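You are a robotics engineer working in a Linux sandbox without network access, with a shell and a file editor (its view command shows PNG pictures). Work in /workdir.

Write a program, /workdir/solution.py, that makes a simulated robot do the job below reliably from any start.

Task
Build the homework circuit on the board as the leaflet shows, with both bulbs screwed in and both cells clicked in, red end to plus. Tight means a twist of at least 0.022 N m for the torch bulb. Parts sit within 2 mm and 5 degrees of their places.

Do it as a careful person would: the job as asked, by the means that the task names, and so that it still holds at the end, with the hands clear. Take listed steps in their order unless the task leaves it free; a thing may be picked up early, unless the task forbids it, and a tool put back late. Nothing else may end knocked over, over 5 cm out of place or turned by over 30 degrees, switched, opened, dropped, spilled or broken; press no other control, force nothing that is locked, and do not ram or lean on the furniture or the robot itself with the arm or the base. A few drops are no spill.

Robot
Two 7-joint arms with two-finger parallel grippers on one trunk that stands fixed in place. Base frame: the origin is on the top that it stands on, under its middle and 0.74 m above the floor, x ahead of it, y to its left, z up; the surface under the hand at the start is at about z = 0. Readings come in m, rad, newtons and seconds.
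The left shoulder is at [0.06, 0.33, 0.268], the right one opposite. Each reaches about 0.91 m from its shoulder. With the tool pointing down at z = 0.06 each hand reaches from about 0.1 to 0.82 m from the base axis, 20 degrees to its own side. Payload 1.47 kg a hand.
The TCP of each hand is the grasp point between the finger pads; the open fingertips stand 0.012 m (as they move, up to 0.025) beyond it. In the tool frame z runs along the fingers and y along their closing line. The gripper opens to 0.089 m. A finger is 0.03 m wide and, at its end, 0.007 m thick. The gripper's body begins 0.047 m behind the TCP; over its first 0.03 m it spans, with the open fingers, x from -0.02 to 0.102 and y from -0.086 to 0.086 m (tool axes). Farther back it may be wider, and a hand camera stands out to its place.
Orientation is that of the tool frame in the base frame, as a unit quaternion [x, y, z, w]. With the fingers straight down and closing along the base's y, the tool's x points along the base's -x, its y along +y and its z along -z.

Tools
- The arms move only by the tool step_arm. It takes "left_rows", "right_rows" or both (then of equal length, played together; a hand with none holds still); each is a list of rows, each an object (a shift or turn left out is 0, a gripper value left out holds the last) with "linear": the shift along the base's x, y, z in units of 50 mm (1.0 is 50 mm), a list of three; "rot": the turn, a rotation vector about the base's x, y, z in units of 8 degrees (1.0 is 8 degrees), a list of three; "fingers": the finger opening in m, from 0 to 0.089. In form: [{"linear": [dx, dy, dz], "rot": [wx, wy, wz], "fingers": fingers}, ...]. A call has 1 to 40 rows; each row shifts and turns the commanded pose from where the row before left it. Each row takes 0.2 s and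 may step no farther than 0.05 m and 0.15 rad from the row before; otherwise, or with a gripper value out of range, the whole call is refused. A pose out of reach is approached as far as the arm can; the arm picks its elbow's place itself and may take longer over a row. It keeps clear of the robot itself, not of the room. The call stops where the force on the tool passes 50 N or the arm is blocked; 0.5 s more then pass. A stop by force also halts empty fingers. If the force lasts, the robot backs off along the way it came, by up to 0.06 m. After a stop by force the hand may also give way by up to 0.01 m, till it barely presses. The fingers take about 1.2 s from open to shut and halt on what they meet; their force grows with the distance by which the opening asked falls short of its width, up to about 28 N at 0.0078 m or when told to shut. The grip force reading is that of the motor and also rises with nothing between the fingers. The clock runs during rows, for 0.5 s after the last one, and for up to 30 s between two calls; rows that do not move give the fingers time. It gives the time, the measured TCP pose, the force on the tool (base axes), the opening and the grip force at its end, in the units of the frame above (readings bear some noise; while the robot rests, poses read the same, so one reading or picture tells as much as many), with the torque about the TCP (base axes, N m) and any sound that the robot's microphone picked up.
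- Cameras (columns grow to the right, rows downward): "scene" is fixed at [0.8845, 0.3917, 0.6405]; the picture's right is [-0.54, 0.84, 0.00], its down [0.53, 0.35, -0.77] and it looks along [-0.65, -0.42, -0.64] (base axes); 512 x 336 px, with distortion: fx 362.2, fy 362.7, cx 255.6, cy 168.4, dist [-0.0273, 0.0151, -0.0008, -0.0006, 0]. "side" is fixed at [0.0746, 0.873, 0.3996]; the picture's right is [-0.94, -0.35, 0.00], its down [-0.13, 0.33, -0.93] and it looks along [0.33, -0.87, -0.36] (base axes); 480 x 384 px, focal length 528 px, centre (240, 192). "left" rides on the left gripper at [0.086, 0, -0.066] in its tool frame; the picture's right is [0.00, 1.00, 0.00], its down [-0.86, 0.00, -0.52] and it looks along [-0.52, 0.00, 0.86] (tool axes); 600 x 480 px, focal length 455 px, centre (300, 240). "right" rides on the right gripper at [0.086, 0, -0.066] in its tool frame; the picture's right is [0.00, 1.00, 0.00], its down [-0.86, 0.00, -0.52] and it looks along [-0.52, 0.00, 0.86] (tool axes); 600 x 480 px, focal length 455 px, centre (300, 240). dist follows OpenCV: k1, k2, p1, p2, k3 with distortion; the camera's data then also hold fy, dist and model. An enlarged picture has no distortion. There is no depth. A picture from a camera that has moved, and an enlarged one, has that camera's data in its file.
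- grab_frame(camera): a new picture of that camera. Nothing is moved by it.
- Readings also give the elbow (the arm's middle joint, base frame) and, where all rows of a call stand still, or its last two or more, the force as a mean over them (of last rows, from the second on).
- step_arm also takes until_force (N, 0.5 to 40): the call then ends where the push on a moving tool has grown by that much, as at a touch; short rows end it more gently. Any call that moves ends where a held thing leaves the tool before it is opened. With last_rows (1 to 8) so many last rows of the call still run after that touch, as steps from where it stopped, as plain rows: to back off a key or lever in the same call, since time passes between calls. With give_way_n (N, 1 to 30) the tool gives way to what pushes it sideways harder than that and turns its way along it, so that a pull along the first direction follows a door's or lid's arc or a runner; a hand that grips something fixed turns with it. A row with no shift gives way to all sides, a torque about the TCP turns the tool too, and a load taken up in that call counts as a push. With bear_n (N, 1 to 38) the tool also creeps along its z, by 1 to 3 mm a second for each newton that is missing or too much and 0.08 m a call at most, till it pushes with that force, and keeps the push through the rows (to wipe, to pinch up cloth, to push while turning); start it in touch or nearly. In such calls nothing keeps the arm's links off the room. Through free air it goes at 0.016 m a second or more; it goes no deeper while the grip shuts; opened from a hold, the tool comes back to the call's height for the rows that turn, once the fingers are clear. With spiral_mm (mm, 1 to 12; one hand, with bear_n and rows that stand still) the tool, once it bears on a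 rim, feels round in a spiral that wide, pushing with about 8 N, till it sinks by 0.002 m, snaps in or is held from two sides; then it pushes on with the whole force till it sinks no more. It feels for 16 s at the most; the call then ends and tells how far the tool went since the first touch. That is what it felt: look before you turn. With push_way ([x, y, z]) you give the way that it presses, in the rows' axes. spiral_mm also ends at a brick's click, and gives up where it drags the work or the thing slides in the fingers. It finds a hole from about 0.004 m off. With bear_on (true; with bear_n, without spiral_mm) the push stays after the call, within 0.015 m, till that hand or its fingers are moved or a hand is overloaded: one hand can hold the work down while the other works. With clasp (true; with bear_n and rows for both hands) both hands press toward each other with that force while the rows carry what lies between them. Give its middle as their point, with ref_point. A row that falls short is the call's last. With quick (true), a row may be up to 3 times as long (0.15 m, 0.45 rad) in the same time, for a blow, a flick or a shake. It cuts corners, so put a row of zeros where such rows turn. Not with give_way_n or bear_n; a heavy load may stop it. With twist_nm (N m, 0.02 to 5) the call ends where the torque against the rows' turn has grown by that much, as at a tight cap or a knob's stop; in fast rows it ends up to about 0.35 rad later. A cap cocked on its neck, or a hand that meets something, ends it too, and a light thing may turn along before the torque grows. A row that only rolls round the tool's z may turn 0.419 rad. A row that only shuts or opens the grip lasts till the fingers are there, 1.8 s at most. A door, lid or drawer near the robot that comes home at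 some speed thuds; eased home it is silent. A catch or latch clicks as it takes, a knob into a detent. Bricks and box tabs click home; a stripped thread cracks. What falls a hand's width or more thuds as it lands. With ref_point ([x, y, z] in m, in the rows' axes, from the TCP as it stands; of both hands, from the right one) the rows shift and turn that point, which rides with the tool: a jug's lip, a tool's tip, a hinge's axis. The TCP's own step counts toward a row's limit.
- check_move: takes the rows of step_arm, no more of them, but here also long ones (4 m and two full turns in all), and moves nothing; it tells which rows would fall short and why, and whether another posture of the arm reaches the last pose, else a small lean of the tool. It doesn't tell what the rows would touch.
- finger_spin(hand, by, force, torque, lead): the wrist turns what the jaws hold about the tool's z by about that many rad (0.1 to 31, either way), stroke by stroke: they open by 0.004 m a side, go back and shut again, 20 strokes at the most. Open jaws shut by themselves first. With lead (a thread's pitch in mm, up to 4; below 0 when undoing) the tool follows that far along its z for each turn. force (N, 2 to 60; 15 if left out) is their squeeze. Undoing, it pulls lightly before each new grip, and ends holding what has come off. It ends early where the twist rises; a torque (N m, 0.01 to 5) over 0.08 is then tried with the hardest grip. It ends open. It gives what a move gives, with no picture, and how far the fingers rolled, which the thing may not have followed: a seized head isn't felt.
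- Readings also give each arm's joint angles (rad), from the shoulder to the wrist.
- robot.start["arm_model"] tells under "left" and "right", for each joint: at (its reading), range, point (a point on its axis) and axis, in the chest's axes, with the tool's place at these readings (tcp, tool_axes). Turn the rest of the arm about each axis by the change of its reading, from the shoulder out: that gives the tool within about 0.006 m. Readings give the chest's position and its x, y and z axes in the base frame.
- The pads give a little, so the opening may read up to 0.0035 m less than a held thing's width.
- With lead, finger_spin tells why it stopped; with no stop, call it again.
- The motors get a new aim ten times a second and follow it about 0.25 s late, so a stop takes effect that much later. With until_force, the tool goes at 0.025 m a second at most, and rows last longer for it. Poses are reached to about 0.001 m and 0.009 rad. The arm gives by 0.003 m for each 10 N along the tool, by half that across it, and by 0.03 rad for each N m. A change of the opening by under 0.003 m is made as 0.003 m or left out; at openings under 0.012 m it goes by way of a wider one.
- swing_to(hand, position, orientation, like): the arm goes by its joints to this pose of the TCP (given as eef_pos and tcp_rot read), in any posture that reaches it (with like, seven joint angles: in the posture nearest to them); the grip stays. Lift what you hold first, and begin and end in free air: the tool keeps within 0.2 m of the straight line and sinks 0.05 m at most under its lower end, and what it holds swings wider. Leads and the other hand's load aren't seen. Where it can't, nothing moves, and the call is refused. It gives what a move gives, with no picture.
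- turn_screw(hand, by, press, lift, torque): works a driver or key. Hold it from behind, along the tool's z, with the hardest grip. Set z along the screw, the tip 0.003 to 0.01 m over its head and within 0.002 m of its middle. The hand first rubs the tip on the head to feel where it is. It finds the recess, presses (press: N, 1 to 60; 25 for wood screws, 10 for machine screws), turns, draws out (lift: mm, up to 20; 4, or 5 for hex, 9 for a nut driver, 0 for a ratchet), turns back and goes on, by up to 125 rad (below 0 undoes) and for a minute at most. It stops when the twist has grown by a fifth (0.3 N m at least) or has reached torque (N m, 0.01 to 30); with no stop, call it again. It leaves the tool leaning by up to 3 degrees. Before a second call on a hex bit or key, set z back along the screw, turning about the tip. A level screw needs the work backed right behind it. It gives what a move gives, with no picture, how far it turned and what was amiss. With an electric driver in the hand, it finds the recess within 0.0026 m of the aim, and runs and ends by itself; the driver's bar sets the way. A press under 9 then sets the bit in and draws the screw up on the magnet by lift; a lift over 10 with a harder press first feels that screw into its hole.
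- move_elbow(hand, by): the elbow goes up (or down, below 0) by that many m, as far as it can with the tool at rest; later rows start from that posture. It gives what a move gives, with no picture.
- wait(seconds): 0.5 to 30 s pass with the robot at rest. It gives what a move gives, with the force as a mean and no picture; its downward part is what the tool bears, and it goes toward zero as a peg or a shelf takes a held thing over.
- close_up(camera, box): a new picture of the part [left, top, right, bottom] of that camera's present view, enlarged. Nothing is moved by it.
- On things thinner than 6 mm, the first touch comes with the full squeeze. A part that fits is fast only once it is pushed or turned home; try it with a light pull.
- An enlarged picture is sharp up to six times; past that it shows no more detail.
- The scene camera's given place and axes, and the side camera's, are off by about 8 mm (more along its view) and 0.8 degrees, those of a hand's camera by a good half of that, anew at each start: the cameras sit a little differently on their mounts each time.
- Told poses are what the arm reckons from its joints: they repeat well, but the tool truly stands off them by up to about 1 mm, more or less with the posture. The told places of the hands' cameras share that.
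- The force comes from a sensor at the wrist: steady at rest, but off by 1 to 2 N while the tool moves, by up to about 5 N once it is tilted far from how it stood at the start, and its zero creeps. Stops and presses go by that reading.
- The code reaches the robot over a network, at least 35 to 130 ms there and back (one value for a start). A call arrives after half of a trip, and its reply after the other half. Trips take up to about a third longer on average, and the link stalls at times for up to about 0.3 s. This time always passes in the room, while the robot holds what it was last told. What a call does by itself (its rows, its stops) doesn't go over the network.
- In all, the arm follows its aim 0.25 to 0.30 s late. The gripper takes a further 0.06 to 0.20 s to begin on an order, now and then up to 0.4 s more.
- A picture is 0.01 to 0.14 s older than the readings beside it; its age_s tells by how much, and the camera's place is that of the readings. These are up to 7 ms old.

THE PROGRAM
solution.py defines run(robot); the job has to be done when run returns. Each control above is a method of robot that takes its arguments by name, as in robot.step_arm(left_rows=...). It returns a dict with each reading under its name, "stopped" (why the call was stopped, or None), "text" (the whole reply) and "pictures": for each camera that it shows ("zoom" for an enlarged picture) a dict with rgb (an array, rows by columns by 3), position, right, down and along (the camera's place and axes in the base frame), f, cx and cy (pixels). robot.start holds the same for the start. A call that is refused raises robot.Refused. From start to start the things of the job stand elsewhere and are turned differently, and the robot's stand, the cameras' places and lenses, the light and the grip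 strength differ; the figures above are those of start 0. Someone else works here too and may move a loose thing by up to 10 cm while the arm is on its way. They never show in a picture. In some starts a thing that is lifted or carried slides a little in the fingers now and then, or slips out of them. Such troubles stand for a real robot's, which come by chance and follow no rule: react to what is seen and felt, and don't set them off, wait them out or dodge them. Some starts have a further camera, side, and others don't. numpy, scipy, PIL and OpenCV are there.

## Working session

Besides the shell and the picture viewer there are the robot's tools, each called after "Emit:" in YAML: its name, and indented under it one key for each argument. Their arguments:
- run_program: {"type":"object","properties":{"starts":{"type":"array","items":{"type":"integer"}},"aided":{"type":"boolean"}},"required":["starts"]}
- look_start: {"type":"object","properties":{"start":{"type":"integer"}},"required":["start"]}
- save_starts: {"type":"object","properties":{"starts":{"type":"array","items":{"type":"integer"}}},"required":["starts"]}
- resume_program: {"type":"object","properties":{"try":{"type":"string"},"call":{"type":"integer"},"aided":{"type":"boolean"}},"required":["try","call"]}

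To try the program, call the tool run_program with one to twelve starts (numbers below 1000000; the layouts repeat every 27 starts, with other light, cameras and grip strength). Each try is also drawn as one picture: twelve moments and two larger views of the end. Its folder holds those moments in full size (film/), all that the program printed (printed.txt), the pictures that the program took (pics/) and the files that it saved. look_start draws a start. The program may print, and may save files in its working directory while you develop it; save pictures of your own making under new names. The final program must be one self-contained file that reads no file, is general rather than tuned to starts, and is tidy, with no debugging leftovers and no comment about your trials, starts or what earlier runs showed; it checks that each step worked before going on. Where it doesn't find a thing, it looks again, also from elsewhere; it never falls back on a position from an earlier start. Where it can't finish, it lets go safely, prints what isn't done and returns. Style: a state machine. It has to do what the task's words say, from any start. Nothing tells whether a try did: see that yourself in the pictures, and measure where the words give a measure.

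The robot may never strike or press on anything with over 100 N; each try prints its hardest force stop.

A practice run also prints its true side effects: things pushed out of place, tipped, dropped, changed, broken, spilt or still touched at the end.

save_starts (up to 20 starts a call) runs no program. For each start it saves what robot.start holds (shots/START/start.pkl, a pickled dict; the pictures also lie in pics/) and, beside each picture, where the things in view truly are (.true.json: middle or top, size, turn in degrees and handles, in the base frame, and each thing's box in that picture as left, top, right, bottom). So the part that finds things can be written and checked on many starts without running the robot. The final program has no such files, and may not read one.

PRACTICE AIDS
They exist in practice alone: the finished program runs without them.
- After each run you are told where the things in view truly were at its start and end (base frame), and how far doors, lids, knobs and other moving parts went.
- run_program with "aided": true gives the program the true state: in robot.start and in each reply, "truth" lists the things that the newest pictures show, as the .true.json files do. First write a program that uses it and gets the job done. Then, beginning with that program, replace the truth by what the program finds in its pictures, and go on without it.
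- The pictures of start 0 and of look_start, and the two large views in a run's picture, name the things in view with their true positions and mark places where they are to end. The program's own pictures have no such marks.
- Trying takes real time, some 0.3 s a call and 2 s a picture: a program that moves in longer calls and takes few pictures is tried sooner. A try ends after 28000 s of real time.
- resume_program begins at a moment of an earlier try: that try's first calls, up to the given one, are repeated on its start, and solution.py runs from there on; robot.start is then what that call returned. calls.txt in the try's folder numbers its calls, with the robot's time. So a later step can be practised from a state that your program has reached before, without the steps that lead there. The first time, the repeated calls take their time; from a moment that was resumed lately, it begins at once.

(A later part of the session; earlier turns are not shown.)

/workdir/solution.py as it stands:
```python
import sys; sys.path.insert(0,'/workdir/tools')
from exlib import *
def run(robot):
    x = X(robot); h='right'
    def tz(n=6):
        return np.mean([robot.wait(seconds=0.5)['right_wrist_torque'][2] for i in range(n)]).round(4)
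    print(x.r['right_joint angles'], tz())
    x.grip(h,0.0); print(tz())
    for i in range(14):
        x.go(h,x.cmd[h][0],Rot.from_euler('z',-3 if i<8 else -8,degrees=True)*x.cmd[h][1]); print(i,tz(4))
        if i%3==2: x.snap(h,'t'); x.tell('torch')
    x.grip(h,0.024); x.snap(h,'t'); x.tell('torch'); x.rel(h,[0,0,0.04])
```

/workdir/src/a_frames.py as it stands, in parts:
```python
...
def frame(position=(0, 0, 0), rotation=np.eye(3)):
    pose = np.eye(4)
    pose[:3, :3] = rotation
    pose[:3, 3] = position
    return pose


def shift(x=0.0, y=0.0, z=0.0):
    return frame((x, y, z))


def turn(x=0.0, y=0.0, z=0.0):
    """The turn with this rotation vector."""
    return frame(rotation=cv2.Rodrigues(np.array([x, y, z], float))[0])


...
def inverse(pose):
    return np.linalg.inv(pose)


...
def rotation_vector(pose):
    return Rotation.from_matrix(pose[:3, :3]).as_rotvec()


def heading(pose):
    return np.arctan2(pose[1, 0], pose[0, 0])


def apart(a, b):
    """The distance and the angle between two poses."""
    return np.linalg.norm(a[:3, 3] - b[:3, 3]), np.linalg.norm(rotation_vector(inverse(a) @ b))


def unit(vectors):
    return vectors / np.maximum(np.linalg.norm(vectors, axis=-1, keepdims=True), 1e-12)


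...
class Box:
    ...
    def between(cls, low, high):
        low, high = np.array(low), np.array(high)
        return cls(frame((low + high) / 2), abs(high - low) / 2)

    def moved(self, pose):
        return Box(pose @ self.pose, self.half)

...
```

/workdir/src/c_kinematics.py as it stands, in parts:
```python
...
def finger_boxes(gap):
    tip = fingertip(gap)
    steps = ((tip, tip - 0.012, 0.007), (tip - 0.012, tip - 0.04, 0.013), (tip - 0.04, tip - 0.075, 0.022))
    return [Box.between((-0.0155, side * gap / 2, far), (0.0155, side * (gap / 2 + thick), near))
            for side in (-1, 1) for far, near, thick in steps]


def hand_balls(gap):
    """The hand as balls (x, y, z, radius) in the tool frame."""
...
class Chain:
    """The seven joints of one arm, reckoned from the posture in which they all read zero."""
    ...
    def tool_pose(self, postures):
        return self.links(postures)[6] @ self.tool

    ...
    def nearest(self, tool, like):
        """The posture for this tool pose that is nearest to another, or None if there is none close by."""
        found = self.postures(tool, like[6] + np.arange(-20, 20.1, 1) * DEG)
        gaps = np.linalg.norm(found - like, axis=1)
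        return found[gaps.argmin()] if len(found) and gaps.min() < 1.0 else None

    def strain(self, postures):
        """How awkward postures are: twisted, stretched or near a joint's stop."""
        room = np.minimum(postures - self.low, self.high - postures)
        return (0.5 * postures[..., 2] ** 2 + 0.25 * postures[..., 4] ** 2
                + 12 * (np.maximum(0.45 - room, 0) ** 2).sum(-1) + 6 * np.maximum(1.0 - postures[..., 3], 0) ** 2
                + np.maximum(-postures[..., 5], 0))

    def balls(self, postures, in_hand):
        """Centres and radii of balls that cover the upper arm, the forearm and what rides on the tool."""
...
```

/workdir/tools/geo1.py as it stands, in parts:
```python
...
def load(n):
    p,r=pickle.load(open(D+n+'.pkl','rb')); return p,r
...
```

```bash
cd /workdir && cat > src/b_things.py <<'EOF'
# ---------------------------------------------------------------------------------------------------------------------
# The board and the parts
# ---------------------------------------------------------------------------------------------------------------------
# The board's frame lies in the middle of its top, with x toward the cradles. A part's frame lies in the middle of its
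# body or its glass, with x along it: toward a cell's red end and toward a bulb's thread.

BOARD_TOP = 0.012
BOARD_HALF = np.array([0.1, 0.135])
PITCH = 0.07
STRIP_WIDTH = 0.006
STRIP_LENGTH = 0.021
PIN_FROM_NODE = 0.018
PIN_HEIGHT = 0.01
CRADLES = ((0.07, 0.0), (0.07, 0.07))
CRADLE_BOXES = [Box.between((x - 0.0095, y - 0.0295, 0), (x + 0.0095, y + 0.0295, 0.0155)) for x, y in CRADLES]
BLOCK_HALF = np.array([0.025, 0.009, 0.008])
CELL_RADIUS = 0.007
GLASS_RADIUS = 0.0075
BULB_FOOT = 0.0205
BULB_LYING = turn(y=-3 * DEG)
SOCKET_RIM = 0.018


def board_strips():
    """The node and the direction of each brass strip."""
    nodes = [np.array([i, j, 0]) * PITCH for i in (-1, 0, 1) for j in (-1.5, -0.5, 0.5, 1.5)]
    for node, other in itertools.permutations(nodes, 2):
        middle = (node + other)[:2] / 2
        if np.linalg.norm(other - node) < 1.1 * PITCH and not any(np.allclose(middle, place) for place in CRADLES):
            yield node, unit(other - node)


STRIPS = list(board_strips())


@dataclass
class Solid:
    """A convex piece of one colour."""
    colour: str
    points: np.ndarray

    def __post_init__(self):
        self.box = Box.between(self.points.min(0), self.points.max(0))


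def rod(colour, axis, profile, centre=(0, 0, 0)):
    """A solid of revolution about a part's axis; the profile lists (place along the axis, radius)."""
    rings = [(along, radius * np.cos(a), radius * np.sin(a))
             for along, radius in profile for a in np.arange(0, 360, 15) * DEG]
    return Solid(colour, np.roll(rings, axis, axis=1) + centre)


def block(colour, *fittings):
    eyelets = [rod("brass", 2, [(BLOCK_HALF[2], 0.0045)], (x, 0, 0)) for x in (-0.017, 0.017)]
    return [Solid(colour, Box(np.eye(4), BLOCK_HALF).corners()), *fittings, *eyelets]


SOLIDS = {
    "switch": block("red", rod("grey", 2, [(0.008, 0.0065), (0.014, 0.0065)]),
                    rod("black", 2, [(0.014, 0.0045), (0.019, 0.0045)])),
    "resistor": block("green", rod("cream", 0, [(-0.01, 0.0035), (0.01, 0.0035)], (0, 0, 0.0115))),
    "holder": block("yellow", rod("brass", 2, [(0.008, 0.007), (SOCKET_RIM, 0.007)])),
    "link": block("blue"),
    "cell": [rod("navy", 0, [(-0.025, CELL_RADIUS), (0.011, CELL_RADIUS)]),
             rod("red", 0, [(0.011, CELL_RADIUS), (0.024, CELL_RADIUS)])],
    "bulb": [rod("cream", 0, [(-0.0085, 0.004), (-0.006, 0.0068), (-0.004, GLASS_RADIUS), (0.005, GLASS_RADIUS),
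                              (0.0085, 0.0055)]),
             rod("grey", 0, [(0.0085, 0.0045), (0.0195, 0.0045), (BULB_FOOT, 0.0035)])],
}


@dataclass(eq=False)
class Part:
    kind: str
    pose: np.ndarray

    def boxes(self):
        return [solid.box.moved(self.pose) for solid in SOLIDS[self.kind] if solid.box.half.min() > 1e-4]


@dataclass(eq=False)
class Slot:
    """A place of the circuit, with the pose that its part is to have in the board's frame."""
    kind: str
    pose: np.ndarray
    part: Part = None


def circuit():
    """The places in the order of the leaflet's steps."""
    along_x, along_y = np.eye(4), turn(z=-90 * DEG)
    blocks = [("switch", 0.07, -0.07, along_y), ("resistor", -0.035, -0.035, along_x),
              ("holder", 0, 0, along_y), ("holder", -0.07, 0, along_y),
              ("link", 0.035, 0.105, along_x), ("link", 0, 0.07, along_y), ("link", -0.035, 0.035, along_x),
              ("link", 0, -0.07, along_y), ("link", 0.035, -0.105, along_x)]
    return ([Slot(kind, shift(x, y, BLOCK_HALF[2]) @ way) for kind, x, y, way in blocks]
            + [Slot("cell", shift(x, y, 0.011) @ along_y) for x, y in CRADLES]
            + [Slot("bulb", shift(x, y, 0.02 + BULB_FOOT) @ turn(y=90 * DEG))
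               for kind, x, y, _ in blocks if kind == "holder"])


EOF
cat > src/d_views.py <<'EOF'
# ---------------------------------------------------------------------------------------------------------------------
# Pictures and the board in them
# ---------------------------------------------------------------------------------------------------------------------


@dataclass
class Camera:
    """What is learnt about a camera: how it sits off its told place, and the gains that balance its colours."""
    offset: np.ndarray = field(default_factory=lambda: np.eye(4))
    gains: np.ndarray = field(default_factory=lambda: np.ones(3, np.float32))


class View:
    def __init__(self, picture, camera, gap=None):
        self.rgb = np.asarray(picture["rgb"], np.uint8)
        self.told = frame(picture["position"], np.array([picture["right"], picture["down"], picture["along"]]).T)
        self.told[:3, :3] = Rotation.from_matrix(self.told[:3, :3]).as_matrix()
        self.lens = np.array([[picture["f"], 0, picture["cx"] - 0.5], [0, picture["f"], picture["cy"] - 0.5], [0, 0, 1]])
        self.size = np.array(self.rgb.shape[1::-1])
        self.camera, self.gap = camera, gap

    @property
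    def pose(self):
        return self.told @ self.camera.offset

    @property
    def eye(self):
        return self.pose[:3, 3]

    @property
    def tool(self):
        return self.told @ inverse(CAMERA_MOUNT)

    def fingers(self):
        return [] if self.gap is None else [box.moved(self.tool) for box in finger_boxes(self.gap)]

    def colours(self):
        return self.rgb * self.camera.gains

    def project(self, points, pose=None):
        pose = self.pose if pose is None else pose
        rays = (points - pose[:3, 3]) @ pose[:3, :3] @ self.lens.T
        return rays[..., :2] / np.maximum(rays[..., 2:], 1e-4)

    def shows(self, pixels, border=0):
        return ((pixels >= border) & (pixels <= self.size - 1 - border)).all(-1)

    def on_level(self, pixels, height):
        """The points at this height that the pixels show."""
        rays = np.insert(np.asarray(pixels, float), 2, 1, axis=-1) @ inverse(self.lens).T @ self.pose[:3, :3].T
        return self.eye + rays * (height - self.eye[2]) / np.minimum(rays[..., 2:], -1e-6)

    def plan(self, image, origin, step, shape, height, blank=0):
        """The image laid onto a level grid whose rows run along x and whose columns run along y."""
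        grid = np.array([[0, step, origin[0]], [step, 0, origin[1]], [0, 0, height], [0, 0, 1]])
        warp = self.lens @ (inverse(self.pose) @ grid)[:3]
        flat = cv2.warpPerspective(image, warp, tuple(shape[::-1]), flags=cv2.INTER_LINEAR | cv2.WARP_INVERSE_MAP,
                                   borderValue=blank)
        flat[np.add.outer(np.arange(shape[0]) * warp[2, 1], np.arange(shape[1]) * warp[2, 0]) < -warp[2, 2]] = blank
        return flat


def board_template(step, yaw):
    """The board as its blue light shows it, on a grid like that of View.plan."""
    fine = step / 3
    image = np.full((3 * (2 * int(0.175 / step) + 1),) * 2, 0.15, np.float32)

    def paint(box, value):
        corners = box.moved(turn(z=yaw)).corners()[:, 1::-1] / fine + (len(image) - 1) / 2
        cv2.fillConvexPoly(image, cv2.convexHull(np.round(corners).astype(np.int32)), value)

    paint(Box(np.eye(4), np.append(BOARD_HALF, 0)), 1.0)
    for node, way in STRIPS:
        across = np.cross((0, 0, 1), way) * STRIP_WIDTH / 2
        paint(Box.between(node - across, node + way * STRIP_LENGTH + across), 0.2)
    for box in CRADLE_BOXES:
        paint(box, 0.0)
    return cv2.resize(image, None, fx=1 / 3, fy=1 / 3, interpolation=cv2.INTER_AREA)


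def find_board(view, near=None):
    """The board's rough pose in a view and how well it matches, searched everywhere or near a known pose."""
    if near is None:
        step, origin, span, yaws = 0.004, np.array([-0.15, -1.0]), (1.1, 2.0), np.arange(-180, 180, 4) * DEG
    else:
        step, origin, span, yaws = 0.002, near[:2, 3] - 0.24, (0.48, 0.48), heading(near) + np.arange(-6, 7) * DEG
    flat = view.plan(view.rgb[..., 2].astype(np.float32), origin, step, (np.array(span) / step).astype(int), BOARD_TOP)

    def detail(image):
        return image - cv2.GaussianBlur(image, None, 0.012 / step)

    flat, best = detail(flat), (None, -1.0)
    flat[::2, ::2] += 0.5
    for yaw in yaws:
        template = detail(board_template(step, yaw))
        _, score, _, corner = cv2.minMaxLoc(cv2.matchTemplate(flat, template, cv2.TM_CCOEFF_NORMED))
        if score > best[1]:
            x, y = origin + (np.array(corner[::-1]) + len(template) // 2) * step
            best = (shift(x, y, BOARD_TOP) @ turn(z=yaw), score)
    return best


EOF
cat > tools/dev.py <<'EOF'
import glob, pickle, time, json, os, sys
_src=''.join(open(f).read() for f in sorted(glob.glob('/workdir/src/[a-y]_*.py')))
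open('/tmp/_built.py','w').write(_src)
exec(compile(_src,'/tmp/_built.py','exec'))
np.set_printoptions(precision=3,suppress=True,linewidth=200)
def start_of(st): return pickle.load(open(f'/workdir/shots/{st}/start.pkl','rb'))
def sheet(ims,cols,path='/workdir/viz/a.png',scale=1):
    h=max(i.shape[0] for i in ims); w=max(i.shape[1] for i in ims); rows=-(-len(ims)//cols)
    out=np.zeros((rows*h,cols*w,3),np.uint8)
    for k,i in enumerate(ims):
        if i.ndim==2: i=np.dstack([i]*3)
        out[k//cols*h:k//cols*h+i.shape[0],k%cols*w:k%cols*w+i.shape[1]]=np.clip(i,0,255)
    if scale!=1: out=cv2.resize(out,None,fx=scale,fy=scale,interpolation=cv2.INTER_AREA if scale<1 else cv2.INTER_NEAREST)
    cv2.imwrite(path,out[:,:,::-1])
EOF
cat > /tmp/t2.py <<'EOF'
import sys; sys.path.insert(0,'/workdir/tools')
from dev import *
for st in range(27):
    s=start_of(st); o=[]
    for c in ('scene','side'):
        if c not in s['pictures']: continue
        p=s['pictures'][c]; t=time.time()
        B,sc=find_board(View(p,Camera())); o.append('%s %s %4.0f %.2f'%(c,B[:2,3],heading(B)/DEG,sc))
    print(st,*o,round(time.time()-t,1),s['pictures']['scene'].get('model'))
EOF
python3 /tmp/t2.py
```

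```text
0 scene [ 0.302 -0.004]    0 0.55 side [0.306 0.032]    0 0.57 0.4 radial
1 scene [0.314 0.424]    0 0.68 side [0.31 0.42]    0 0.70 0.4 radial
2 scene [0.318 0.008]    0 0.71 side [0.318 0.02 ]    0 0.79 0.4 radial
3 scene [ 0.31  -0.076]    0 0.77 side [ 0.326 -0.08 ]    0 0.71 0.5 radial
4 scene [ 0.31  -0.092]    0 0.76 side [ 0.31  -0.072]    0 0.67 0.4 radial
5 scene [ 0.302 -0.084]    0 0.75 side [ 0.322 -0.084]    0 0.74 0.4 radial
6 scene [0.314 0.028]    0 0.77 side [0.314 0.016]    0 0.80 0.4 radial
7 scene [0.302 0.02 ]    0 0.71 side [0.314 0.02 ]    0 0.75 0.4 radial
8 scene [0.31 0.06]    0 0.66 side [0.314 0.076]    0 0.82 0.3 radial
9 scene [0.262 0.068]    0 0.79 side [0.25  0.072]    0 0.83 0.4 radial
10 scene [0.298 0.064]    0 0.86 side [0.31  0.076]    0 0.37 0.3 radial
11 scene [ 0.314 -0.08 ]    0 0.79 side [ 0.314 -0.08 ]    0 0.86 0.4 radial
12 scene [0.274 0.032]    0 0.86 side [0.27  0.036]    0 0.84 0.3 radial
13 scene [ 0.318 -0.088]    0 0.83 side [ 0.322 -0.084]    0 0.83 0.4 radial
14 scene [0.326 0.516]    0 0.72 side [0.302 0.512]    0 0.75 0.4 radial
15 scene [ 0.326 -0.096]    0 0.64 side [ 0.302 -0.096]    0 0.76 0.4 radial
16 scene [0.306 0.028]    0 0.70 side [ 0.318 -0.004]    0 0.59 0.3 radial
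17 scene [0.326 0.036]    0 0.81 side [0.314 0.028]    0 0.80 0.4 radial
18 scene [ 0.31 -0.1 ]    0 0.78 side [ 0.326 -0.084]    0 0.79 0.3 radial
19 scene [ 0.298 -0.08 ]    0 0.84 side [ 0.318 -0.08 ]    0 0.84 0.4 radial
20 scene [0.33  0.032]    0 0.61 side [0.314 0.032]    0 0.83 0.3 radial
21 scene [0.314 0.42 ]    0 0.75 side [0.306 0.42 ]    0 0.64 0.4 radial
22 scene [0.33 0.04]    0 0.72 side [0.31  0.016]    0 0.86 0.3 radial
23 scene [ 0.294 -0.092]    0 0.77 side [ 0.31  -0.092]    0 0.78 0.4 radial
24 scene [0.302 0.044]    0 0.76 side [0.31  0.032]    0 0.78 0.3 radial
25 scene [ 0.318 -0.092]    0 0.67 side [ 0.31 -0.08]    0 0.78 0.4 radial
26 scene [0.318 0.024]    0 0.77 side [0.31  0.012]    0 0.79 0.3 radial
```

```bash
cd /workdir && cat > src/h_arm.py <<'EOF'
# ---------------------------------------------------------------------------------------------------------------------
# Moving an arm
# ---------------------------------------------------------------------------------------------------------------------

ROW_SHIFT = 0.05
ROW_TURN = 8 * DEG
JOINT_EFFORT = np.array([1.0, 1.0, 0.8, 0.8, 0.5, 0.5, 0.3])
ROUTE_ROOM = 0.02


class Trouble(Exception):
    """A step did not work."""


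class Arm:
    def __init__(self, robot, hand, room):
        self.robot, self.hand, self.room = robot, hand, room
        self.chain = Chain(robot.start, hand)
        self.camera = Camera()
        self.reply = robot.start
        self.aim = self.tool
        self.load = np.zeros((0, 4))
        self.dice = np.random.default_rng(0)
        room.arms.append(self)

    def reading(self, name):
        return np.array(self.reply[f"{self.hand}_{name}"])

    @property
    def tool(self):
        return frame(self.reading("eef_pos"), Rotation.from_quat(self.reading("tcp_rot")).as_matrix())

    @property
    def posture(self):
        return self.reading("joint angles")

    @property
    def gap(self):
        return float(self.reading("finger_gap"))

    def call(self, control, **arguments):
        try:
            self.reply = getattr(self.robot, control)(**arguments)
        except self.robot.Refused as refusal:
            raise Trouble(f"{control} was refused: {refusal}") from refusal
        return self.reply["stopped"]

    def step(self, rows, **options):
        return self.call("step_arm", **{f"{self.hand}_rows": rows}, **options)

    def rows_to(self, goal, stride):
        way, spin = goal[:3, 3] - self.aim[:3, 3], rotation_vector(goal @ inverse(self.aim))
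        count = int(np.clip(np.ceil(max(np.linalg.norm(way) / stride, np.linalg.norm(spin) / 0.1)), 1, 36))
        return [{"linear": list(way / count / ROW_SHIFT), "rot": list(spin / count / ROW_TURN)}] * count

    def line(self, goal, stride=0.015, **options):
        """Moves straight toward the goal, and tells whether the tool got there."""
        stopped = self.step(self.rows_to(goal, stride) + [{}], **options)
        distance, angle = apart(self.tool, goal)
        arrived = not stopped and distance < 0.004 and angle < 3 * DEG
        self.aim = goal if arrived else self.tool
        return arrived

    def set_fingers(self, gap):
        self.step([{"fingers": float(gap)}])
        self.step([{}] * 2)

    def look(self):
        return View(self.robot.grab_frame(camera=self.hand)["pictures"][self.hand], self.camera, self.gap)

    def look_closely(self, points, most=3.0):
        """An enlarged picture of the region that these points span."""
        view = View(self.robot.start["pictures"][self.hand], self.camera)
        pixels = view.project(points, self.tool @ CAMERA_MOUNT @ self.camera.offset)
        size = np.minimum(view.size * max((np.ptp(pixels, axis=0) / view.size).max() + 0.06, 1 / most), view.size)
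        corner = np.clip((pixels.min(0) + pixels.max(0) - size) / 2, 0, view.size - size)
        box = [int(edge) for edge in (*corner, *(corner + size))]
        return View(self.robot.close_up(camera=self.hand, box=box)["pictures"]["zoom"], self.camera, self.gap)

    def clearance(self, postures, gap=None, ignore=()):
        """By how much the arm and its load keep clear of everything in each posture."""
        in_hand = np.vstack([hand_balls(self.gap if gap is None else gap), self.load])
        return self.room.arm_clearance(self, postures, in_hand, ignore)

    def best_posture(self, tool, gap=None, room=0.0, ignore=()):
        """The easiest clear posture for a tool pose and its cost, or None."""
        postures = self.chain.postures(tool)
        costs = self.chain.strain(postures) + 0.15 * np.linalg.norm((postures - self.posture) * JOINT_EFFORT, axis=1)
        order = costs.argsort()[:40:2]
        clear = order[self.clearance(postures[order], gap, ignore) >= room] if len(order) else order
        return (postures[clear[0]], costs[clear[0]]) if len(clear) else None

    def waypoints(self, start, goal):
        """Postures by way of which the arm may go: its ends lifted, and others strewn between them."""
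        lifted = []
        for posture in (start, goal):
            for _ in range(8):
                posture = self.chain.nearest(shift(z=0.04) @ self.chain.tool_pose(posture), posture)
                if posture is None:
                    break
                lifted.append(posture)
        ends = np.array([start, goal] + lifted)
        a, b = ends[self.dice.integers(len(ends), size=(2, 160))]
        strewn = a + (b - a) * self.dice.random((160, 1)) + self.dice.normal(size=(160, 7)) * np.geomspace(
            0.1, 0.7, 160)[:, None]
        strewn = np.clip(strewn, self.chain.low + 0.15, self.chain.high - 0.15)
        return np.vstack([ends, strewn[self.clearance(strewn) >= ROUTE_ROOM]])

    def route(self, goal):
        """Postures joined by clear straight stretches that lead to the goal posture, the lower the better."""
        nodes = np.array([self.posture, goal])
        ends = self.chain.tool_pose(nodes)[:, :3, 3]
        slack = np.minimum(self.clearance(nodes), 0) - 0.001

        def is_clear(a, b):
            postures = np.linspace(a, b, 3 + int(np.linalg.norm((b - a) * JOINT_EFFORT) / 0.025))
            away = np.linalg.norm(self.chain.tool_pose(postures)[:, None, :3, 3] - ends, axis=-1)
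            return (self.clearance(postures) >= np.minimum((slack + 0.15 * away).min(1), ROUTE_ROOM)).all()

        if is_clear(*nodes):
            return nodes
        nodes = self.waypoints(*nodes)
        tools = self.chain.tool_pose(nodes)
        toll = 0.1 + 2 * tools[:, 2, 3] * (len(self.load) > 0) + 0.5 * (1 + tools[:, 2, 2])
        costs = np.linalg.norm((nodes[:, None] - nodes) * JOINT_EFFORT, axis=-1) + toll[:, None] + toll
        checked = {}
        for _ in range(600):
            before = dijkstra(costs, indices=0, return_predecessors=True)[1]
            if before[1] < 0:
                break
            path = [1]
            while path[0] != 0:
                path.insert(0, before[path[0]])
            for leg in zip(path, path[1:]):
                checked[leg] = checked.get(leg) or is_clear(*nodes[list(leg)])
                if not checked[leg]:
                    costs[leg] = costs[leg[::-1]] = np.inf
                    break
            else:
                return nodes[path]
        raise Trouble("there is no clear way for the arm")

    def travel(self, goal):
        """Goes by the joints to a posture, in hops so short that the arm keeps to the checked route."""
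        nodes = self.route(goal)
        for a, b in zip(nodes, nodes[1:]):
            hops = 1 + int(np.linalg.norm((b - a) * JOINT_EFFORT) / 0.7)
            for posture in np.linspace(a, b, hops + 1)[1:]:
                tool = self.chain.tool_pose(posture)
                stopped = self.call("swing_to", hand=self.hand, position=list(tool[:3, 3]), like=list(posture),
                                    orientation=list(Rotation.from_matrix(tool[:3, :3]).as_quat()))
                self.aim = self.tool if stopped else tool
                if stopped or abs(self.posture - posture).max() > 0.3:
                    raise Trouble(f"the {self.hand} arm did not get to where it was sent: {stopped}")

    def park(self):
        """Goes up and out to the arm's own side."""
        side = np.sign(self.chain.shoulder[1])
        tool = shift(*self.chain.shoulder[:2]) @ turn(z=side * 80 * DEG) @ shift(0.42, 0, 0.4) @ turn(z=np.pi) @ TOOL_DOWN
        if apart(self.tool, tool)[0] > 0.02:
            postures = self.chain.postures(tool)
            self.travel(postures[(self.chain.strain(postures) + abs(postures[:, 0]) * 0.01).argmin()])

    def aim_camera(self, eyes, target, room=ROUTE_ROOM, ignore=()):
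        """Takes the camera to the best of these (place, penalty, rolls) from which it looks at the target."""
        choices = []
        for eye, penalty, rolls in eyes:
            along = unit(target - eye)
            for roll in rolls:
                right = unit(np.cross(along, (np.cos(roll), np.sin(roll), 0)))
                tool = frame(eye, np.stack([right, np.cross(along, right), along], 1)) @ inverse(CAMERA_MOUNT)
                found = self.best_posture(tool, room=room, ignore=ignore)
                if found:
                    choices.append((found[1] + penalty + 1 + tool[2, 2], found[0]))
        for _, posture in sorted(choices, key=lambda choice: choice[0])[:3]:
            try:
                self.travel(posture)
                return True
            except Trouble:
                continue
        return False


EOF
cat > src/g_room.py <<'EOF'
# ---------------------------------------------------------------------------------------------------------------------
# What the arms must keep clear of
# ---------------------------------------------------------------------------------------------------------------------

CLUTTER_TOP = 0.3
BASE_RADIUS = 0.055
TRUNK_RADIUS = 0.03
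TRUNK_FOOT = (0.07, 0.12)


def column_distance(points, place, radius, top):
    beside, above = np.linalg.norm(points[..., :2] - place, axis=-1) - radius, points[..., 2] - top
    return np.hypot(np.maximum(beside, 0), np.maximum(above, 0)) + np.minimum(np.maximum(beside, above), 0)


class Room:
    def __init__(self):
        self.arms, self.parts = [], []
        self.board = None
        self.clutter = None

    def boxes(self, ignore=()):
        boxes = [box for part in self.parts if part not in ignore for box in part.boxes()]
        return boxes

    def clearance(self, centres, radii, ignore=()):
        """How far balls keep from the table, the things on it and the robot's fixed parts."""
        if self.clutter is None:
            room = centres[..., 2] - CLUTTER_TOP
        return room - radii

    def arm_clearance(self, arm, postures, in_hand, ignore):
        centres, radii = arm.chain.balls(postures, in_hand)
        room = self.clearance(centres[:, 5:], radii[5:], ignore).min(1)
        room = np.minimum(room, (column_distance(centres, (0, 0), TRUNK_RADIUS, 2.0) - radii).min(1))
        pairs = [(centres[:, 10:], radii[10:], centres[:, :3], radii[:3])]
        for other in self.arms:
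            if other is not arm:
                far_centres, far_radii = other.chain.balls(other.posture[None], hand_balls(other.gap)[-12:])
                pairs.append((centres, radii, far_centres, far_radii))
        for a, a_radii, b, b_radii in pairs:
            squares = (a * a).sum(-1)[..., None] + (b * b).sum(-1)[:, None] - 2 * a @ np.swapaxes(b, 1, 2)
            room = np.minimum(room, (np.sqrt(np.maximum(squares, 0)) - a_radii[:, None] - b_radii).min((1, 2)))
        return room


EOF
cat > tools/survey_exp.py <<'EOF'

ALL_ROLLS = np.arange(0, 360, 30) * DEG
def run(robot):
    import pickle, time
    room = Room(); arms = [Arm(robot, h, room) for h in ('left', 'right')]
    rec = []
    def keep(arm, tag):
        g = robot.grab_frame(camera=arm.hand)
        rec.append(dict(tag=tag, hand=arm.hand, pic=g['pictures'][arm.hand], gap=arm.gap, truth=g.get('truth'), q=[a.posture for a in arms]))
    B, sc = find_board(View(robot.start['pictures']['scene'], Camera()))
    for arm in arms:
        arm.line(shift(z=0.36 - arm.tool[2, 3]) @ arm.aim, stride=0.03)
    arms[1].park()
    for arm in arms:
        side = np.sign(arm.chain.shoulder[1]); base = arm.chain.shoulder * (1, 1, 0)
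        t0 = time.time()
        toward = unit((base - B[:3, 3]) * (1, 1, 0))
        for k, (roll, a) in enumerate(((0, 0), (120, 120), (240, 240))):
            eyes = [(B[:3, 3] + (0.1 * np.cos(a * DEG), 0.1 * np.sin(a * DEG), 0.46) + toward * s, 6 * abs(s), (roll + np.arange(-30, 31, 15)) * DEG) for s in (-0.1, 0, 0.1, 0.2, 0.3)]
            if arm.aim_camera(eyes, B[:3, 3]): keep(arm, 'cal')
            else: print('no cal view', arm.hand, k)
        for j, dy in enumerate((-0.44, -0.22, 0, 0.22, 0.44)):
            for x in (0.14, 0.33, 0.52)[::(-1) ** j]:
                t = np.array([x, B[1, 3] + dy, 0])
                if np.sign(t[1]) != side: continue
                out = unit(t - base)
                eyes = [(t + (0, 0, 0.5) + out * s, 6 * abs(s), ALL_ROLLS) for s in (-0.1, 0, 0.1, 0.2)]
                if arm.aim_camera(eyes, t): keep(arm, 'survey')
                else: print('no view', t)
        arm.park()
        print(arm.hand, round(time.time() - t0), arm.reply['time_s'])
    pickle.dump(dict(rec=rec, B=B, start={k: v for k, v in robot.start.items()}), open('survey.pkl', 'wb'))
EOF
cat src/[a-y]_*.py tools/survey_exp.py > solution.py; python3 -c "import solution"
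```

```text
(no output)
```

Emit:
run_program:
  starts: [0]
  aided: true

```text
start 0: the program ran to its end; ended at 89 s after 65 calls; force stops 0; side effects: none; picture: runs/012_start0/film.png
truly, at the start (base frame, m): blue link middle [0.18, 0.007, 0.008], turned -61.0 degrees; blue link middle [0.042, 0.211, 0.008], turned 93.0 degrees; blue link middle [0.201, 0.198, 0.008], turned 33.0 degrees; blue link middle [0.301, 0.331, 0.008], turned -48.0 degrees; blue link middle [0.118, 0.219, 0.008], turned -60.0 degrees; red switch block middle [0.221, -0.195, 0.014], turned 41.0 degrees; green resistor block middle [0.441, 0.348, 0.011], turned -178.0 degrees; yellow bulb holder middle [0.183, -0.261, 0.013], turned 175.0 degrees; yellow bulb holder middle [0.444, -0.121, 0.013], turned 27.0 degrees; torch bulb middle [0.475, -0.297, 0.007], turned -112.0 degrees; red-tipped cell middle [0.122, -0.102, 0.007], turned 180.0 degrees; torch bulb middle [0.477, -0.138, 0.008], turned -158.0 degrees; red-tipped cell middle [0.191, -0.071, 0.007], turned -132.0 degrees; circuit leaflet middle [0.603, 0.043, 0.133], turned -90.0 degrees; bulb and cell rack middle [0.388, -0.247, 0.007], turned -82.0 degrees; wooden push knob middle [0.365, 0.425, 0.017], turned -90.0 degrees
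truly, at the end (base frame, m): blue link middle [0.18, 0.007, 0.008], turned -61.0 degrees; blue link middle [0.042, 0.211, 0.008], turned 93.0 degrees; blue link middle [0.201, 0.198, 0.008], turned 33.0 degrees; blue link middle [0.301, 0.331, 0.008], turned -48.0 degrees; blue link middle [0.118, 0.219, 0.008], turned -60.0 degrees; red switch block middle [0.221, -0.195, 0.014], turned 41.0 degrees; green resistor block middle [0.441, 0.348, 0.011], turned -178.0 degrees; yellow bulb holder middle [0.183, -0.261, 0.013], turned 175.0 degrees; yellow bulb holder middle [0.444, -0.121, 0.013], turned 27.0 degrees; torch bulb middle [0.475, -0.297, 0.007], turned -112.0 degrees; red-tipped cell middle [0.122, -0.102, 0.007], turned 180.0 degrees; torch bulb middle [0.477, -0.138, 0.008], turned -158.0 degrees; red-tipped cell middle [0.191, -0.071, 0.007], turned -132.0 degrees; steel barrel middle [0.245, 0.515, 0.045], turned -90.0 degrees
left 30 45.2
right 37 89.4
```

```bash
cd /workdir && cat > /tmp/t3.py <<'EOF'
import sys; sys.path.insert(0,'/workdir/tools')
from dev import *
d=pickle.load(open(sys.argv[1]+'/survey.pkl','rb'))
sheet([r['pic']['rgb'] for r in d['rec']],6,scale=0.55)
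print([ (r['hand'][0],r['tag'][0],np.round(r['pic']['position'],2)) for r in d['rec']])
EOF
python3 /tmp/t3.py runs/012_start0 >/dev/null
```

```text
(no output)
```

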